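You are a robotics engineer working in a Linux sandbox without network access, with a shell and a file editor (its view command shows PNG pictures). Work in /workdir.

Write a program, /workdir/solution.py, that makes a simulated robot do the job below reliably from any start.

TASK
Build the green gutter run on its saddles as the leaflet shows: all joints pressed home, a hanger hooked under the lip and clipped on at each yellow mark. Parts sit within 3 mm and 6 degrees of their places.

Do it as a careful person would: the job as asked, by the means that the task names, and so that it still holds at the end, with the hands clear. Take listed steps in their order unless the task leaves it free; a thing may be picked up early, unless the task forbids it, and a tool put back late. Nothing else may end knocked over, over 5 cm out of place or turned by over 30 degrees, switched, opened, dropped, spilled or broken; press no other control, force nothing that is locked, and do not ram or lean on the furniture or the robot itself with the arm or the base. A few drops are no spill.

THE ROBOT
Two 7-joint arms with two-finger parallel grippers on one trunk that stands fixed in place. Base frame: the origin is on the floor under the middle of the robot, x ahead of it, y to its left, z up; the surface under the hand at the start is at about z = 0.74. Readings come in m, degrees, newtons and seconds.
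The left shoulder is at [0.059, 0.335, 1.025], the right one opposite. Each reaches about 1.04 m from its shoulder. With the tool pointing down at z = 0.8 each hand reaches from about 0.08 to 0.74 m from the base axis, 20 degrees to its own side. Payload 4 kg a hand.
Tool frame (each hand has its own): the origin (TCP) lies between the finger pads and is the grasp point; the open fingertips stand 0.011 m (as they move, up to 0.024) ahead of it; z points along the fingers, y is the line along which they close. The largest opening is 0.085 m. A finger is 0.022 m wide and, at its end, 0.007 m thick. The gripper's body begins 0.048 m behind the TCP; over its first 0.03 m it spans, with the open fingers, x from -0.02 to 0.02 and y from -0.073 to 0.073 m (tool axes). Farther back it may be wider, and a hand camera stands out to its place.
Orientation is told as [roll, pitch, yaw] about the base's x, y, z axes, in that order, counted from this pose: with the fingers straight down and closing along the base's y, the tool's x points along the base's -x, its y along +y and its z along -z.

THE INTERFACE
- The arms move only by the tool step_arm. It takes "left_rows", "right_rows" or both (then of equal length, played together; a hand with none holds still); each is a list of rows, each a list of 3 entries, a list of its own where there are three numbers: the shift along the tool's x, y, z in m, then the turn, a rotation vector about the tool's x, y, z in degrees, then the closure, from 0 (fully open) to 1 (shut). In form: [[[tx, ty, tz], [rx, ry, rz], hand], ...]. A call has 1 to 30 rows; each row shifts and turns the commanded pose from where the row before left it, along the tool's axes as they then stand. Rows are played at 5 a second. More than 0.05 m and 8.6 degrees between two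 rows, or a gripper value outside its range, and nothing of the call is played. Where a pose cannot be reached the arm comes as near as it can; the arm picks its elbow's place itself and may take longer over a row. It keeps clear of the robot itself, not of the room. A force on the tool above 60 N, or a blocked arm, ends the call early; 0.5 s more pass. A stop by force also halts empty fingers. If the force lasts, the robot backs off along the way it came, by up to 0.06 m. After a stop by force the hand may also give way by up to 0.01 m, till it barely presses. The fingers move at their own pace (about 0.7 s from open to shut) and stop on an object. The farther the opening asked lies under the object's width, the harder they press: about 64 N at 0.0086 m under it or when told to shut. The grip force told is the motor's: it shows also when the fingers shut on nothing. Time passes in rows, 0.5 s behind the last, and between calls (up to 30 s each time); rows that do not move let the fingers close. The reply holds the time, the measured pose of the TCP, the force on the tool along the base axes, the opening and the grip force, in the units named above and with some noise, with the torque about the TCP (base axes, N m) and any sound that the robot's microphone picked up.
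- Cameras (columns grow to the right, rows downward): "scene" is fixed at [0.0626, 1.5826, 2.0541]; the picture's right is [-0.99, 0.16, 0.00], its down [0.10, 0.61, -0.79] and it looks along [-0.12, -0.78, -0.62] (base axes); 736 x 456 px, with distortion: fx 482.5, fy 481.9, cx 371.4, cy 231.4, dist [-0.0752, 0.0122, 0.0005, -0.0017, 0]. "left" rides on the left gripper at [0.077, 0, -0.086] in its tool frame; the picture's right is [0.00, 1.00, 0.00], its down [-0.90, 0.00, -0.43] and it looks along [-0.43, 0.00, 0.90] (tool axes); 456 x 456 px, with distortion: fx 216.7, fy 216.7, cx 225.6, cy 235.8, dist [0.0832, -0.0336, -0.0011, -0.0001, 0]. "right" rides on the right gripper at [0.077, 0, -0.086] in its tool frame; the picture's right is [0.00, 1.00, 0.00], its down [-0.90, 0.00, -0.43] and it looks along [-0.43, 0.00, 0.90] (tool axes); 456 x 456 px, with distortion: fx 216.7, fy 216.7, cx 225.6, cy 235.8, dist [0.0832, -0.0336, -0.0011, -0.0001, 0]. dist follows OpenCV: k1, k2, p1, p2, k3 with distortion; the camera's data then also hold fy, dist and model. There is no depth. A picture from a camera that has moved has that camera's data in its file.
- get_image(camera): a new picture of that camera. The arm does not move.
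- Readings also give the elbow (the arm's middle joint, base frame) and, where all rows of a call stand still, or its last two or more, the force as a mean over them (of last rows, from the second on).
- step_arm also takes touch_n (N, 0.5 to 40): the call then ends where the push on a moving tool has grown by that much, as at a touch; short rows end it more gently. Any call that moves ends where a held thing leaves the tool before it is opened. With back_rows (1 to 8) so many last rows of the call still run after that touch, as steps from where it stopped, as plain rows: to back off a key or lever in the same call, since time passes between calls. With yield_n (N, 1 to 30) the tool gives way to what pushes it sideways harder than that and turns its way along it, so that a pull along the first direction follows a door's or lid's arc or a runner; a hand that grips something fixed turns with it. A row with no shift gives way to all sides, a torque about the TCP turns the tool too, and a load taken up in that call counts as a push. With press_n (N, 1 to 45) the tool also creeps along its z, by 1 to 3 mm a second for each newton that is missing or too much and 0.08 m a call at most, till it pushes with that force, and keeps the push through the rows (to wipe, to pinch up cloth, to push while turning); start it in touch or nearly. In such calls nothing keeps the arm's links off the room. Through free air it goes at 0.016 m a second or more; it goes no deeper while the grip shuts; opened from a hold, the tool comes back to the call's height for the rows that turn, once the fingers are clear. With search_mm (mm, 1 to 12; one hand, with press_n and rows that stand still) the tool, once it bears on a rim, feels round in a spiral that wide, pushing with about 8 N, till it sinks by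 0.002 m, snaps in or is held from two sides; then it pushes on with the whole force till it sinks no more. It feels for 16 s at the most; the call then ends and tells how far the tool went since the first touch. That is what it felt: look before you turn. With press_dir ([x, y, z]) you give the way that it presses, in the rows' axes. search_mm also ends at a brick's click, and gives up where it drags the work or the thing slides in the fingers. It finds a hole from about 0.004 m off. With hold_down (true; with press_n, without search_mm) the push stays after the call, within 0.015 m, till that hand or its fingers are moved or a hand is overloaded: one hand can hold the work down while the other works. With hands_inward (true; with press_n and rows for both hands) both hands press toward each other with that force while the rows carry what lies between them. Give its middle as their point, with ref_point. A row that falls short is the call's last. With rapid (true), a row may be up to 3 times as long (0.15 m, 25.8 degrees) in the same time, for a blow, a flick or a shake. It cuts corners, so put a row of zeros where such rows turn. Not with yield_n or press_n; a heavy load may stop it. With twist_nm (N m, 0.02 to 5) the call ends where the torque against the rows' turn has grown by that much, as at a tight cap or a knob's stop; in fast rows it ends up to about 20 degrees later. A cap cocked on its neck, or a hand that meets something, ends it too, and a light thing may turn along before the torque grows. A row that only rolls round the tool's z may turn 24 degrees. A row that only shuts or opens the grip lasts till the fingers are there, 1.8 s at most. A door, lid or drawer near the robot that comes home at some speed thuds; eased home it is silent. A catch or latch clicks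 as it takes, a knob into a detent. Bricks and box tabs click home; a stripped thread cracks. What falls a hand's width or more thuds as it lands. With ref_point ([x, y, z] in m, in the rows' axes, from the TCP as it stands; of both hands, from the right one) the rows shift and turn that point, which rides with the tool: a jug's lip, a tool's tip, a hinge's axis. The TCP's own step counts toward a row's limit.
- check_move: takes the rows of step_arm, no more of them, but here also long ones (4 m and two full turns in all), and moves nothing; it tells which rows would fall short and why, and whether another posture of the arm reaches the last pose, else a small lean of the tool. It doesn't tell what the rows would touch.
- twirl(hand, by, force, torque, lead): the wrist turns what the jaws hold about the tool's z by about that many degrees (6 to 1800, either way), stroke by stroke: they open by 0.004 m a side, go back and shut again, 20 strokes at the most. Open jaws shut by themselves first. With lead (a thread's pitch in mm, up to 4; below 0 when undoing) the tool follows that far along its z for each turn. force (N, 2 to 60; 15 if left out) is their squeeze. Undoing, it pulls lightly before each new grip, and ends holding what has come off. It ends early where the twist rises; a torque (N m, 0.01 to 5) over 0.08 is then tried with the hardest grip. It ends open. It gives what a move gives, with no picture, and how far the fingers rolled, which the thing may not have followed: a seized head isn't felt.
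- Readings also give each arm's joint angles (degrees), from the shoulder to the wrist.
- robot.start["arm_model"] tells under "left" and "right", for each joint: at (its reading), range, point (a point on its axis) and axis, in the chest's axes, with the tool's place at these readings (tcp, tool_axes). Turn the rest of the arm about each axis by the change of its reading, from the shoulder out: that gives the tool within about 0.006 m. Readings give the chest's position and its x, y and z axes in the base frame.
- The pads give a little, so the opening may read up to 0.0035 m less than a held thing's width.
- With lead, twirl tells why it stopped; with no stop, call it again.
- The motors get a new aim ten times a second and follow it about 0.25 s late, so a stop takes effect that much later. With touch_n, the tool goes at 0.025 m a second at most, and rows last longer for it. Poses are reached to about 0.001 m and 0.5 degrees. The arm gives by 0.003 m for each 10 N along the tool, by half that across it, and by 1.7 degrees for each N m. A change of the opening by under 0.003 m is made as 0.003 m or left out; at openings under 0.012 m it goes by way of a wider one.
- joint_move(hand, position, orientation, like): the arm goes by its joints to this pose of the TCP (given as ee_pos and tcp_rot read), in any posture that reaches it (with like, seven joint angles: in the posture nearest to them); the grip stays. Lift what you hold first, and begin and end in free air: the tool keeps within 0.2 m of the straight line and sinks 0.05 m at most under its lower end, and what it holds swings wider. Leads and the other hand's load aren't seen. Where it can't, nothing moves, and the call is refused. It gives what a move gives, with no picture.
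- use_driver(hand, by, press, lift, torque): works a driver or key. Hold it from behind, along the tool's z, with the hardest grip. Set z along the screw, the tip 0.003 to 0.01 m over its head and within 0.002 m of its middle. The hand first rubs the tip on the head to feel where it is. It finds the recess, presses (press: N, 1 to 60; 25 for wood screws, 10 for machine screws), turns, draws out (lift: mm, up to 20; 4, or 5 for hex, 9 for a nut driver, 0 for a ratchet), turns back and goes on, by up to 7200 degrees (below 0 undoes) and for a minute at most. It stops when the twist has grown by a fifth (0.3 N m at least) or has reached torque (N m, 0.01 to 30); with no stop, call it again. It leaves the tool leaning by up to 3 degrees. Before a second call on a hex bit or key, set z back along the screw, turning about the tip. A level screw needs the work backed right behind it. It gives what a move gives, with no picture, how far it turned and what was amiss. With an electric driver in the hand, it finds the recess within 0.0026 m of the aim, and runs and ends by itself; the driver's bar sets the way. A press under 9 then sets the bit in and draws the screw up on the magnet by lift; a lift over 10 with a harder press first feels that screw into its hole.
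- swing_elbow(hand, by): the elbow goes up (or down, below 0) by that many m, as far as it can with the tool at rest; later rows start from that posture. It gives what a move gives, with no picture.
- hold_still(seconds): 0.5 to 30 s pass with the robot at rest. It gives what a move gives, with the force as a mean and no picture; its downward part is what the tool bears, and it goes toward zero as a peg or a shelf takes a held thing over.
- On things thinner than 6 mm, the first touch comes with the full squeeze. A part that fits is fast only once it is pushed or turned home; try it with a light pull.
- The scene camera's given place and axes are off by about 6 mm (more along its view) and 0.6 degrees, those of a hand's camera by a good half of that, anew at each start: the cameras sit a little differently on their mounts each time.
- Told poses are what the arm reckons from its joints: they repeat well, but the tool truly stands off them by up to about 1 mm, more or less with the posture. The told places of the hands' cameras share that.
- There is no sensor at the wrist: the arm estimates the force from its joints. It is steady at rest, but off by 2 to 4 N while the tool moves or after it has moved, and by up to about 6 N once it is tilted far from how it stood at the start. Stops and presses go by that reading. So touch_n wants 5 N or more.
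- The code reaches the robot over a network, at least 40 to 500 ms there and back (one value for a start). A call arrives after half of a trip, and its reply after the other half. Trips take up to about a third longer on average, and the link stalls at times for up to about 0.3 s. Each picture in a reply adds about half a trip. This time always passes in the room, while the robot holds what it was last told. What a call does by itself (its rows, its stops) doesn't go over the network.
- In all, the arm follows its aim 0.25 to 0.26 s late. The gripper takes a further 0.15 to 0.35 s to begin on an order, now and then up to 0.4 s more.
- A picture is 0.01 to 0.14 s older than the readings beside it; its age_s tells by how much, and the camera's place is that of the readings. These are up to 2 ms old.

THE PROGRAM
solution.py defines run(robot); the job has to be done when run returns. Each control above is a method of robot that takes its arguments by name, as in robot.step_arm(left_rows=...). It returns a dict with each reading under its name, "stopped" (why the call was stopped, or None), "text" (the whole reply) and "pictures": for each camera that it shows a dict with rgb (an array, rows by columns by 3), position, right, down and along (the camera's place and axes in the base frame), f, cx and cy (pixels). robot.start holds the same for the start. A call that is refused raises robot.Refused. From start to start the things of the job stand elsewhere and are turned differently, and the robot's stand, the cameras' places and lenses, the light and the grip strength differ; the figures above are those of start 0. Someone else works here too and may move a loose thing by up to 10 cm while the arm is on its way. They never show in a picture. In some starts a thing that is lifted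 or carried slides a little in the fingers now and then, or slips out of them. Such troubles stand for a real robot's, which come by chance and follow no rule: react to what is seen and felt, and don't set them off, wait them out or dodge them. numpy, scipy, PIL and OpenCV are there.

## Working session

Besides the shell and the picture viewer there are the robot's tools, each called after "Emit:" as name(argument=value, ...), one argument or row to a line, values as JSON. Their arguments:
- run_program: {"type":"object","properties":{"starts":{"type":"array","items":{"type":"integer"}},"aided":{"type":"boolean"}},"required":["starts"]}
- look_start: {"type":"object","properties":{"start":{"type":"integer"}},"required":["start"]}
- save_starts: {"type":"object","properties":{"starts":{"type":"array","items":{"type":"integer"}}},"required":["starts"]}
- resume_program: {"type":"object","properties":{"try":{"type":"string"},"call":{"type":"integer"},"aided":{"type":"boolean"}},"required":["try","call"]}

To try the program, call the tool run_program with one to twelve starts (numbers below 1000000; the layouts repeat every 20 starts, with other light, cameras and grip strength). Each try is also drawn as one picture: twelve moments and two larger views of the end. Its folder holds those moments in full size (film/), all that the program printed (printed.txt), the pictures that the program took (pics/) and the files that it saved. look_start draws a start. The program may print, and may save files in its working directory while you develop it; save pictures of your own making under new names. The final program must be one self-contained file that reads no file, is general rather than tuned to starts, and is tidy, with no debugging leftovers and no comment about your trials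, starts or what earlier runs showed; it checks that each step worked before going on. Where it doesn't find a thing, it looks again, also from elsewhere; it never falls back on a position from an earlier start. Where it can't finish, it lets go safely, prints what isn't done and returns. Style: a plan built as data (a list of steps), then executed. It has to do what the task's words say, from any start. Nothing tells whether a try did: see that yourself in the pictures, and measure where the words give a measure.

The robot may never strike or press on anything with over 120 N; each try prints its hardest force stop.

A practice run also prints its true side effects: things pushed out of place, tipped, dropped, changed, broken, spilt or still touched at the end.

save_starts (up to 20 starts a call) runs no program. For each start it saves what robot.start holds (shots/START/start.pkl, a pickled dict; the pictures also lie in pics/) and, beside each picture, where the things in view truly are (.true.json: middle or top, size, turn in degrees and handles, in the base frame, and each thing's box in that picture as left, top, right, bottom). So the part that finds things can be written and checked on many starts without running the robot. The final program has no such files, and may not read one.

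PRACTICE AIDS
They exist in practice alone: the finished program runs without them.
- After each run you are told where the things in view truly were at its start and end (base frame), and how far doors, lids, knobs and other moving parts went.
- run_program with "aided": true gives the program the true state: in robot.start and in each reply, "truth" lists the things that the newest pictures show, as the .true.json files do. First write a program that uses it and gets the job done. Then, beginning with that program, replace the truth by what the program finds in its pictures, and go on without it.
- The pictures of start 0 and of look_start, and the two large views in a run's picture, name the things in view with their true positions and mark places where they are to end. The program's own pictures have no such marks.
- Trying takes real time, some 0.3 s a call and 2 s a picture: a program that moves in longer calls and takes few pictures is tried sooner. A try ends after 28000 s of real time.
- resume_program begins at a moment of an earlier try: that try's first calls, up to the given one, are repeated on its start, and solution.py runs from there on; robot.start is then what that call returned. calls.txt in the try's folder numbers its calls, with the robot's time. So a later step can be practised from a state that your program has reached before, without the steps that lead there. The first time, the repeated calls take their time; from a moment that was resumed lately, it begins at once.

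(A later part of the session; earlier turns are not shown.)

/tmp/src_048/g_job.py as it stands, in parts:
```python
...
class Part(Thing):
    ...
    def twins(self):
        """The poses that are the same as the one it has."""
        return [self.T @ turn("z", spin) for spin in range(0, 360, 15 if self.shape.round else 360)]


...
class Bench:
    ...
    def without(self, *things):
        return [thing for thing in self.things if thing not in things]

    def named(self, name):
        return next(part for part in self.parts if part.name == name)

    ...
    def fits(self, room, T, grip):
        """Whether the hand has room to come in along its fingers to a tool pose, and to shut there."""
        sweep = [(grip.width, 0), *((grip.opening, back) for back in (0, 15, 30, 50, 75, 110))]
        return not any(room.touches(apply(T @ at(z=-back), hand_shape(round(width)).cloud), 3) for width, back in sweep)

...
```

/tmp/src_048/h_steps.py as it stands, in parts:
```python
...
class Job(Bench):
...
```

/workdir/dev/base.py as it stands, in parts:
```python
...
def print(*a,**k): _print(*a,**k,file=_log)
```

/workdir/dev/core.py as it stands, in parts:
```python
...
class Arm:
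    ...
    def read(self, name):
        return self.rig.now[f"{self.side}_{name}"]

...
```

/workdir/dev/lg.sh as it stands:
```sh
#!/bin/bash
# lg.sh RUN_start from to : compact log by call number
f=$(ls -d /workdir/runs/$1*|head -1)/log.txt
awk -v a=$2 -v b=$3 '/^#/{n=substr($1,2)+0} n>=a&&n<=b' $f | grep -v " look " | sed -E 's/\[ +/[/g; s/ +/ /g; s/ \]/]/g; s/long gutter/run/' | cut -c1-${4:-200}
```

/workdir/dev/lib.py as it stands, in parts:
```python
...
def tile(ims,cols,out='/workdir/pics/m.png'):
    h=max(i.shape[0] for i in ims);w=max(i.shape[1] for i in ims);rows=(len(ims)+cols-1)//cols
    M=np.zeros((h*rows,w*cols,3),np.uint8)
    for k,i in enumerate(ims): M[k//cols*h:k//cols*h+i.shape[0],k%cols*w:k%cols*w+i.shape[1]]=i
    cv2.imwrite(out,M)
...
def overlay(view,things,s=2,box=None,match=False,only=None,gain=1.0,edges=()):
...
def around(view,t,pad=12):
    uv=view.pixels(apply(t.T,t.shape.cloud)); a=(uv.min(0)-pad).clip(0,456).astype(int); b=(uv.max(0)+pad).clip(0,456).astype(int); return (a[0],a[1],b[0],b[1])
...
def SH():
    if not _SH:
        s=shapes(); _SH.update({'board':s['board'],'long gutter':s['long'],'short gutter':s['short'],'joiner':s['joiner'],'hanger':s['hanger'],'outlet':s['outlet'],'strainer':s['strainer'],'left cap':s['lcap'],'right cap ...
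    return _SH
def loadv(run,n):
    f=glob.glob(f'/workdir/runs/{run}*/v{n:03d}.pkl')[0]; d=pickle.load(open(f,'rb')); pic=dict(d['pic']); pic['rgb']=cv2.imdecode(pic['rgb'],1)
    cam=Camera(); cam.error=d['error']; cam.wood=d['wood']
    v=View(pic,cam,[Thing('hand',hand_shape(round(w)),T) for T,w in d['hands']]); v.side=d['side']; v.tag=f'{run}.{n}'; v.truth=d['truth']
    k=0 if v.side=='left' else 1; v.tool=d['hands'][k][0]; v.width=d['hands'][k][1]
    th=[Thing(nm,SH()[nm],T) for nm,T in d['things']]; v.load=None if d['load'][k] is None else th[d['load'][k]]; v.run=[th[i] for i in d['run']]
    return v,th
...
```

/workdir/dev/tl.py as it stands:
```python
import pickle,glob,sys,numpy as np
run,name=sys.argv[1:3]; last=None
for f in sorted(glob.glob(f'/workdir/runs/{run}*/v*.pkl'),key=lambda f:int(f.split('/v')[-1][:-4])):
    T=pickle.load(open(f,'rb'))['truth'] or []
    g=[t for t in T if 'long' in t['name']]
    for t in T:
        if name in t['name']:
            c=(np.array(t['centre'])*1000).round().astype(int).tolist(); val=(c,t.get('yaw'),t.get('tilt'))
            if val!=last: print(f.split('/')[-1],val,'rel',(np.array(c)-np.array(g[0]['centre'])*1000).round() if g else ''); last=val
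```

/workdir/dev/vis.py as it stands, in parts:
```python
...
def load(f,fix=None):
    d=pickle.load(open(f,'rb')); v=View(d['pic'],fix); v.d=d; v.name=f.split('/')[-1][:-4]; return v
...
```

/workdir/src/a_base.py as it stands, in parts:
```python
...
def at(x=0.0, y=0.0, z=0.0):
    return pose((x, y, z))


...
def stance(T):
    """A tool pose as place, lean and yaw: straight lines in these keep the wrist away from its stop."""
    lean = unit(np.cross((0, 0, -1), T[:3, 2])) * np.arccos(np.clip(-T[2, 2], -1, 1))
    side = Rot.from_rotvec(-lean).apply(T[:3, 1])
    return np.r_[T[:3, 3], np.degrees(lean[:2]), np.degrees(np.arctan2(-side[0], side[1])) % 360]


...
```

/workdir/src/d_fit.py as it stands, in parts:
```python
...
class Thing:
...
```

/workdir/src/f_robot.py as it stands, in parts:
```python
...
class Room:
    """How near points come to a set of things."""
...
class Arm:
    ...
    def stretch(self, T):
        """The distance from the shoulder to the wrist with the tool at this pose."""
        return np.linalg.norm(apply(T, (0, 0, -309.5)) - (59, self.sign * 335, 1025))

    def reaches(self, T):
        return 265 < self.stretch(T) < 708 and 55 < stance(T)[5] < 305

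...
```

Emit:
run_program(
  starts=[8,12,15,16],
  aided=true,
)

```text
start 8: the program ran to its end; ended at 585 s after 367 calls; force stops 0; side effects: none; picture: runs/057_start8/film.png
truly, at the start (base frame, m): long green gutter middle [0.62, 0.05, 0.833], turned -90.0 degrees; hidden hanger middle [0.457, 0.04, 0.773], turned -90.0 degrees; hidden hanger middle [0.457, -0.035, 0.773], turned -90.0 degrees; hidden hanger middle [0.457, -0.11, 0.773], turned -90.0 degrees; wire leaf strainer middle [0.407, 0.221, 0.789], turned 11.0 degrees; green slip joiner middle [0.457, -0.206, 0.799], turned 0.0 degrees; short green gutter middle [0.457, -0.38, 0.797], turned 0.0 degrees; green left-hand end cap middle [0.622, 0.318, 0.8], turned -180.0 degrees; green right-hand end cap middle [0.622, -0.415, 0.8], turned 0.0 degrees; drop outlet middle [0.414, 0.117, 0.768], turned -32.0 degrees; gutter kit board middle [0.55, -0.05, 0.768], turned -90.0 degrees
truly, at the end (base frame, m): long green gutter middle [0.621, 0.049, 0.833], turned -90.0 degrees; hidden hanger middle [0.623, 0.164, 0.871], turned -90.0 degrees; hidden hanger middle [0.623, -0.026, 0.871], turned -90.0 degrees; hidden hanger middle [0.623, -0.215, 0.87], turned -90.0 degrees; wire leaf strainer middle [0.642, 0.069, 0.81], turned 13.0 degrees; green slip joiner middle [0.621, -0.112, 0.831], turned 0.0 degrees; short green gutter middle [0.621, -0.208, 0.833], turned 0.0 degrees; green left-hand end cap middle [0.62, 0.205, 0.831], turned -180.0 degrees; green right-hand end cap middle [0.621, -0.299, 0.831], turned 0.0 degrees; drop outlet middle [0.642, 0.069, 0.777], turned -34.0 degrees; clip middle [0.687, 0.164, 0.872], turned to -3.9 degrees (shut -6.0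, open 25.0); clip middle [0.687, -0.215, 0.872], turned to -2.0 degrees (shut -6.0, open 25.0); clip middle [0.687, -0.026, 0.872], turned to -3.9 degrees (shut -6.0, open 25.0); gutter kit board middle [0.55, -0.05, 0.768], turned -90.0 degrees; orange crew t-shirt middle [0.883, -0.352, 0.784], its own corners (two of the hem, then the upper outer ends) [[0.977, -0.344, 0.743], [0.873, -0.371, 0.742], [0.964, -0.223, 0.752], [0.952, -0.412, 0.741]], the middle of its top edge [0.773, -0.32, 0.744], 12% lying open; gutter leaflet middle [0.927, 0.175, 0.873], turned -74.0 degrees
truly, parts that move: clip turns from -6 (shut) to 25 (open) degrees: -6 at the start, -6 to -6 on the way, -6 at the end; clip turns from -6 (shut) to 25 (open) degrees: -6 at the start, -6 to -6 on the way, -6 at the end; clip turns from -6 (shut) to 25 (open) degrees: -6 at the start, -6 to -6 on the way, -6 at the end; clip turns from -6 (shut) to 25 (open) degrees: -6 at the start, -6 to -6 on the way, -6 at the end; clip turns from -6 (shut) to 25 (open) degrees: -6 at the start, -6 to 0.9 on the way, -2 at the end; clip turns from -6 (shut) to 25 (open) degrees: -6 at the start, -6 to -6 on the way, -6 at the end; clip turns from -6 (shut) to 25 (open) degrees: -6 at the start, -6 to -6 on the way, -6 at the end; clip turns from -6 (shut) to 25 (open) degrees: -6 at the start, -6 to -6 on the way, -6 at the end
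the gutter run is built

start 12: the program ran to its end; ended at 2147 s after 1052 calls; force stops 0; side effects: none; picture: runs/057_start12/film.png
truly, at the start (base frame, m): long green gutter middle [0.67, 0.05, 0.833], turned -90.0 degrees; hidden hanger middle [0.507, 0.04, 0.773], turned -90.0 degrees; hidden hanger middle [0.507, -0.035, 0.773], turned -90.0 degrees; hidden hanger middle [0.507, -0.11, 0.773], turned -90.0 degrees; wire leaf strainer middle [0.711, 0.392, 0.789], turned -5.0 degrees; green slip joiner middle [0.507, -0.206, 0.799], turned 0.0 degrees; short green gutter middle [0.507, -0.38, 0.797], turned 0.0 degrees; green left-hand end cap middle [0.672, 0.318, 0.8], turned -180.0 degrees; green right-hand end cap middle [0.672, -0.415, 0.8], turned 0.0 degrees; drop outlet middle [0.497, 0.11, 0.768], turned 126.0 degrees; gutter kit board middle [0.6, -0.05, 0.768], turned -90.0 degrees
truly, at the end (base frame, m): long green gutter middle [0.672, 0.052, 0.833], turned -90.0 degrees; hidden hanger middle [0.675, 0.166, 0.871], turned -90.0 degrees; hidden hanger middle [0.675, -0.022, 0.871], turned -90.0 degrees; hidden hanger middle [0.675, -0.212, 0.87], turned -90.0 degrees; wire leaf strainer middle [0.711, 0.392, 0.789], turned -5.0 degrees; green slip joiner middle [0.672, -0.109, 0.831], turned 0.0 degrees; short green gutter middle [0.672, -0.206, 0.833], turned 0.0 degrees; green left-hand end cap middle [0.674, 0.266, 0.772], turned -178.0 degrees; green right-hand end cap middle [0.674, -0.458, 0.774], turned -1.0 degrees; drop outlet middle [0.694, 0.072, 0.777], turned 122.0 degrees; clip middle [0.739, 0.166, 0.872], turned to -3.9 degrees (shut -6.0, open 25.0); clip middle [0.739, -0.212, 0.871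], turned to -1.7 degrees (shut -6.0, open 25.0); clip middle [0.739, -0.022, 0.872], turned to -3.9 degrees (shut -6.0, open 25.0); gutter kit board middle [0.6, -0.05, 0.768], turned -90.0 degrees; gutter leaflet middle [0.939, 0.117, 0.873], turned -95.0 degrees; orange crew t-shirt middle [0.933, -0.352, 0.784], its own corners (two of the hem, then the upper outer ends) [[1.027, -0.344, 0.743], [0.923, -0.371, 0.742], [1.014, -0.223, 0.752], [1.002, -0.412, 0.741]], the middle of its top edge [0.823, -0.32, 0.744], 12% lying open
truly, parts that move: clip turns from -6 (shut) to 25 (open) degrees: -6 at the start, -6 to -6 on the way, -6 at the end; clip turns from -6 (shut) to 25 (open) degrees: -6 at the start, -6 to -6 on the way, -6 at the end; clip turns from -6 (shut) to 25 (open) degrees: -6 at the start, -6 to -6 on the way, -6 at the end; clip turns from -6 (shut) to 25 (open) degrees: -6 at the start, -6 to 2.4 on the way, -1.7 at the end; clip turns from -6 (shut) to 25 (open) degrees: -6 at the start, -6 to -6 on the way, -6 at the end; clip turns from -6 (shut) to 25 (open) degrees: -6 at the start, -6 to -6 on the way, -6 at the end; clip turns from -6 (shut) to 25 (open) degrees: -6 at the start, -6 to -6 on the way, -6 at the end; clip turns from -6 (shut) to 25 (open) degrees: -6 at the start, -6 to -6 on the way, -6 at the end
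set the strainer into the outlet: the strainer cannot be taken
set the strainer into the outlet: the strainer cannot be taken
set the strainer into the outlet: the right cap is not in sight
set the strainer into the outlet: there is no way to take the strainer
set the strainer into the outlet: there is no way to take the strainer
not done: set the strainer into the outlet; press on the left cap; press on the right cap; set the run in its place on the saddles

start 15: the program ran to its end; ended at 589 s after 349 calls; force stops 0; side effects: none; picture: runs/057_start15/film.png
truly, at the start (base frame, m): long green gutter middle [0.571, 0.2, 0.833], turned -90.0 degrees; hidden hanger middle [0.407, 0.19, 0.773], turned -90.0 degrees; hidden hanger middle [0.407, 0.115, 0.773], turned -90.0 degrees; hidden hanger middle [0.385, 0.043, 0.773], turned -57.0 degrees; wire leaf strainer middle [0.324, 0.411, 0.789], turned -16.0 degrees; green slip joiner middle [0.407, -0.056, 0.799], turned 0.0 degrees; short green gutter middle [0.407, -0.23, 0.797], turned 0.0 degrees; green left-hand end cap middle [0.572, 0.467, 0.8], turned -180.0 degrees; green right-hand end cap middle [0.572, -0.265, 0.8], turned 0.0 degrees; drop outlet middle [0.37, 0.303, 0.768], turned 36.0 degrees; gutter kit board middle [0.5, 0.1, 0.768], turned -90.0 degrees
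truly, at the end (base frame, m): long green gutter middle [0.572, 0.2, 0.833], turned -90.0 degrees; hidden hanger middle [0.574, 0.125, 0.871], turned -90.0 degrees; hidden hanger middle [0.573, -0.067, 0.87], turned -90.0 degrees; hidden hanger middle [0.575, 0.315, 0.871], turned -90.0 degrees; wire leaf strainer middle [0.593, 0.22, 0.81], turned 30.0 degrees; green slip joiner middle [0.571, 0.038, 0.831], turned 0.0 degrees; short green gutter middle [0.571, -0.058, 0.833], turned 0.0 degrees; green left-hand end cap middle [0.572, 0.355, 0.831], turned 180.0 degrees; green right-hand end cap middle [0.57, -0.148, 0.831], turned 0.0 degrees; drop outlet middle [0.593, 0.219, 0.777], turned 42.0 degrees; clip middle [0.638, 0.315, 0.872], turned to -3.9 degrees (shut -6.0, open 25.0); clip middle [0.637, -0.067, 0.871], turned to -1.6 degrees (shut -6.0, open 25.0); clip middle [0.638, 0.124, 0.872], turned to -3.9 degrees (shut -6.0, open 25.0); gutter kit board middle [0.5, 0.1, 0.768], turned -90.0 degrees; orange crew t-shirt middle [0.833, -0.203, 0.784], its own corners (two of the hem, then the upper outer ends) [[0.927, -0.195, 0.743], [0.823, -0.222, 0.742], [0.914, -0.074, 0.752], [0.902, -0.262, 0.741]], the middle of its top edge [0.723, -0.171, 0.744], 12% lying open; gutter leaflet middle [0.902, 0.267, 0.873], turned -70.0 degrees
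truly, parts that move: clip turns from -6 (shut) to 25 (open) degrees: -6 at the start, -6 to -1.4 on the way, -1.6 at the end; clip turns from -6 (shut) to 25 (open) degrees: -6 at the start, -6 to -6 on the way, -6 at the end; clip turns from -6 (shut) to 25 (open) degrees: -6 at the start, -6 to -6 on the way, -6 at the end; clip turns from -6 (shut) to 25 (open) degrees: -6 at the start, -6 to -6 on the way, -6 at the end; clip turns from -6 (shut) to 25 (open) degrees: -1.5 at the start, -1.5 to -1.5 on the way, -1.5 at the end; clip turns from -6 (shut) to 25 (open) degrees: -1.5 at the start, -1.5 to -1.5 on the way, -1.5 at the end; clip turns from -6 (shut) to 25 (open) degrees: -3 at the start, -3.1 to -3 on the way, -3.1 at the end; clip turns from -6 (shut) to 25 (open) degrees: -2.9 at the start, -2.9 to -2.9 on the way, -2.9 at the end
the gutter run is built

start 16: the program ran to its end; ended at 630 s after 366 calls; force stops 0; side effects: none; picture: runs/057_start16/film.png
truly, at the start (base frame, m): long green gutter middle [0.57, 0.1, 0.833], turned -90.0 degrees; hidden hanger middle [0.407, 0.09, 0.773], turned -90.0 degrees; hidden hanger middle [0.407, 0.015, 0.773], turned -90.0 degrees; hidden hanger middle [0.407, -0.06, 0.773], turned -90.0 degrees; wire leaf strainer middle [0.324, 0.147, 0.789], turned 84.0 degrees; green slip joiner middle [0.407, -0.156, 0.799], turned 0.0 degrees; short green gutter middle [0.407, -0.33, 0.797], turned 0.0 degrees; green left-hand end cap middle [0.572, 0.368, 0.8], turned -180.0 degrees; green right-hand end cap middle [0.572, -0.365, 0.8], turned 0.0 degrees; drop outlet middle [0.4, 0.252, 0.768], turned -109.0 degrees; clip middle [0.47, 0.09, 0.774], turned to -6.0 degrees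 (shut -6.0, open 25.0); gutter kit board middle [0.5, 0.0, 0.768], turned -90.0 degrees
truly, at the end (base frame, m): long green gutter middle [0.571, 0.101, 0.833], turned -90.0 degrees; hidden hanger middle [0.574, 0.216, 0.871], turned -90.0 degrees; hidden hanger middle [0.574, 0.025, 0.871], turned -90.0 degrees; hidden hanger middle [0.574, -0.166, 0.87], turned -90.0 degrees; wire leaf strainer middle [0.593, 0.122, 0.81], turned 77.0 degrees; green slip joiner middle [0.571, -0.06, 0.831], turned 0.0 degrees; short green gutter middle [0.571, -0.156, 0.833], turned 0.0 degrees; green left-hand end cap middle [0.571, 0.257, 0.831], turned -180.0 degrees; green right-hand end cap middle [0.571, -0.247, 0.831], turned 0.0 degrees; drop outlet middle [0.593, 0.121, 0.777], turned -109.0 degrees; clip middle [0.638, -0.166, 0.871], turned to -1.9 degrees (shut -6.0, open 25.0); clip middle [0.637, 0.026, 0.872], turned to -3.9 degrees (shut -6.0, open 25.0); gutter kit board middle [0.5, 0.0, 0.768], turned -90.0 degrees; orange crew t-shirt middle [0.833, -0.302, 0.784], its own corners (two of the hem, then the upper outer ends) [[0.927, -0.294, 0.743], [0.823, -0.321, 0.742], [0.914, -0.173, 0.752], [0.902, -0.362, 0.741]], the middle of its top edge [0.723, -0.27, 0.744], 12% lying open; gutter leaflet middle [0.927, 0.15, 0.873], turned -86.0 degrees
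truly, parts that move: clip turns from -6 (shut) to 25 (open) degrees: -6 at the start, -6 to 2.4 on the way, -3.9 at the end; clip turns from -6 (shut) to 25 (open) degrees: -6 at the start, -6 to -6 on the way, -6 at the end; clip turns from -6 (shut) to 25 (open) degrees: -6 at the start, -6 to -6 on the way, -6 at the end; clip turns from -6 (shut) to 25 (open) degrees: -6 at the start, -6 to -6 on the way, -6 at the end; clip turns from -6 (shut) to 25 (open) degrees: -6 at the start, -6 to -6 on the way, -6 at the end; clip turns from -6 (shut) to 25 (open) degrees: -6 at the start, -6 to -6 on the way, -6 at the end; clip turns from -6 (shut) to 25 (open) degrees: -2 at the start, -2 to -2 on the way, -2 at the end; clip turns from -6 (shut) to 25 (open) degrees: -6 at the start, -6 to -6 on the way, -6 at the end
the gutter run is built
```

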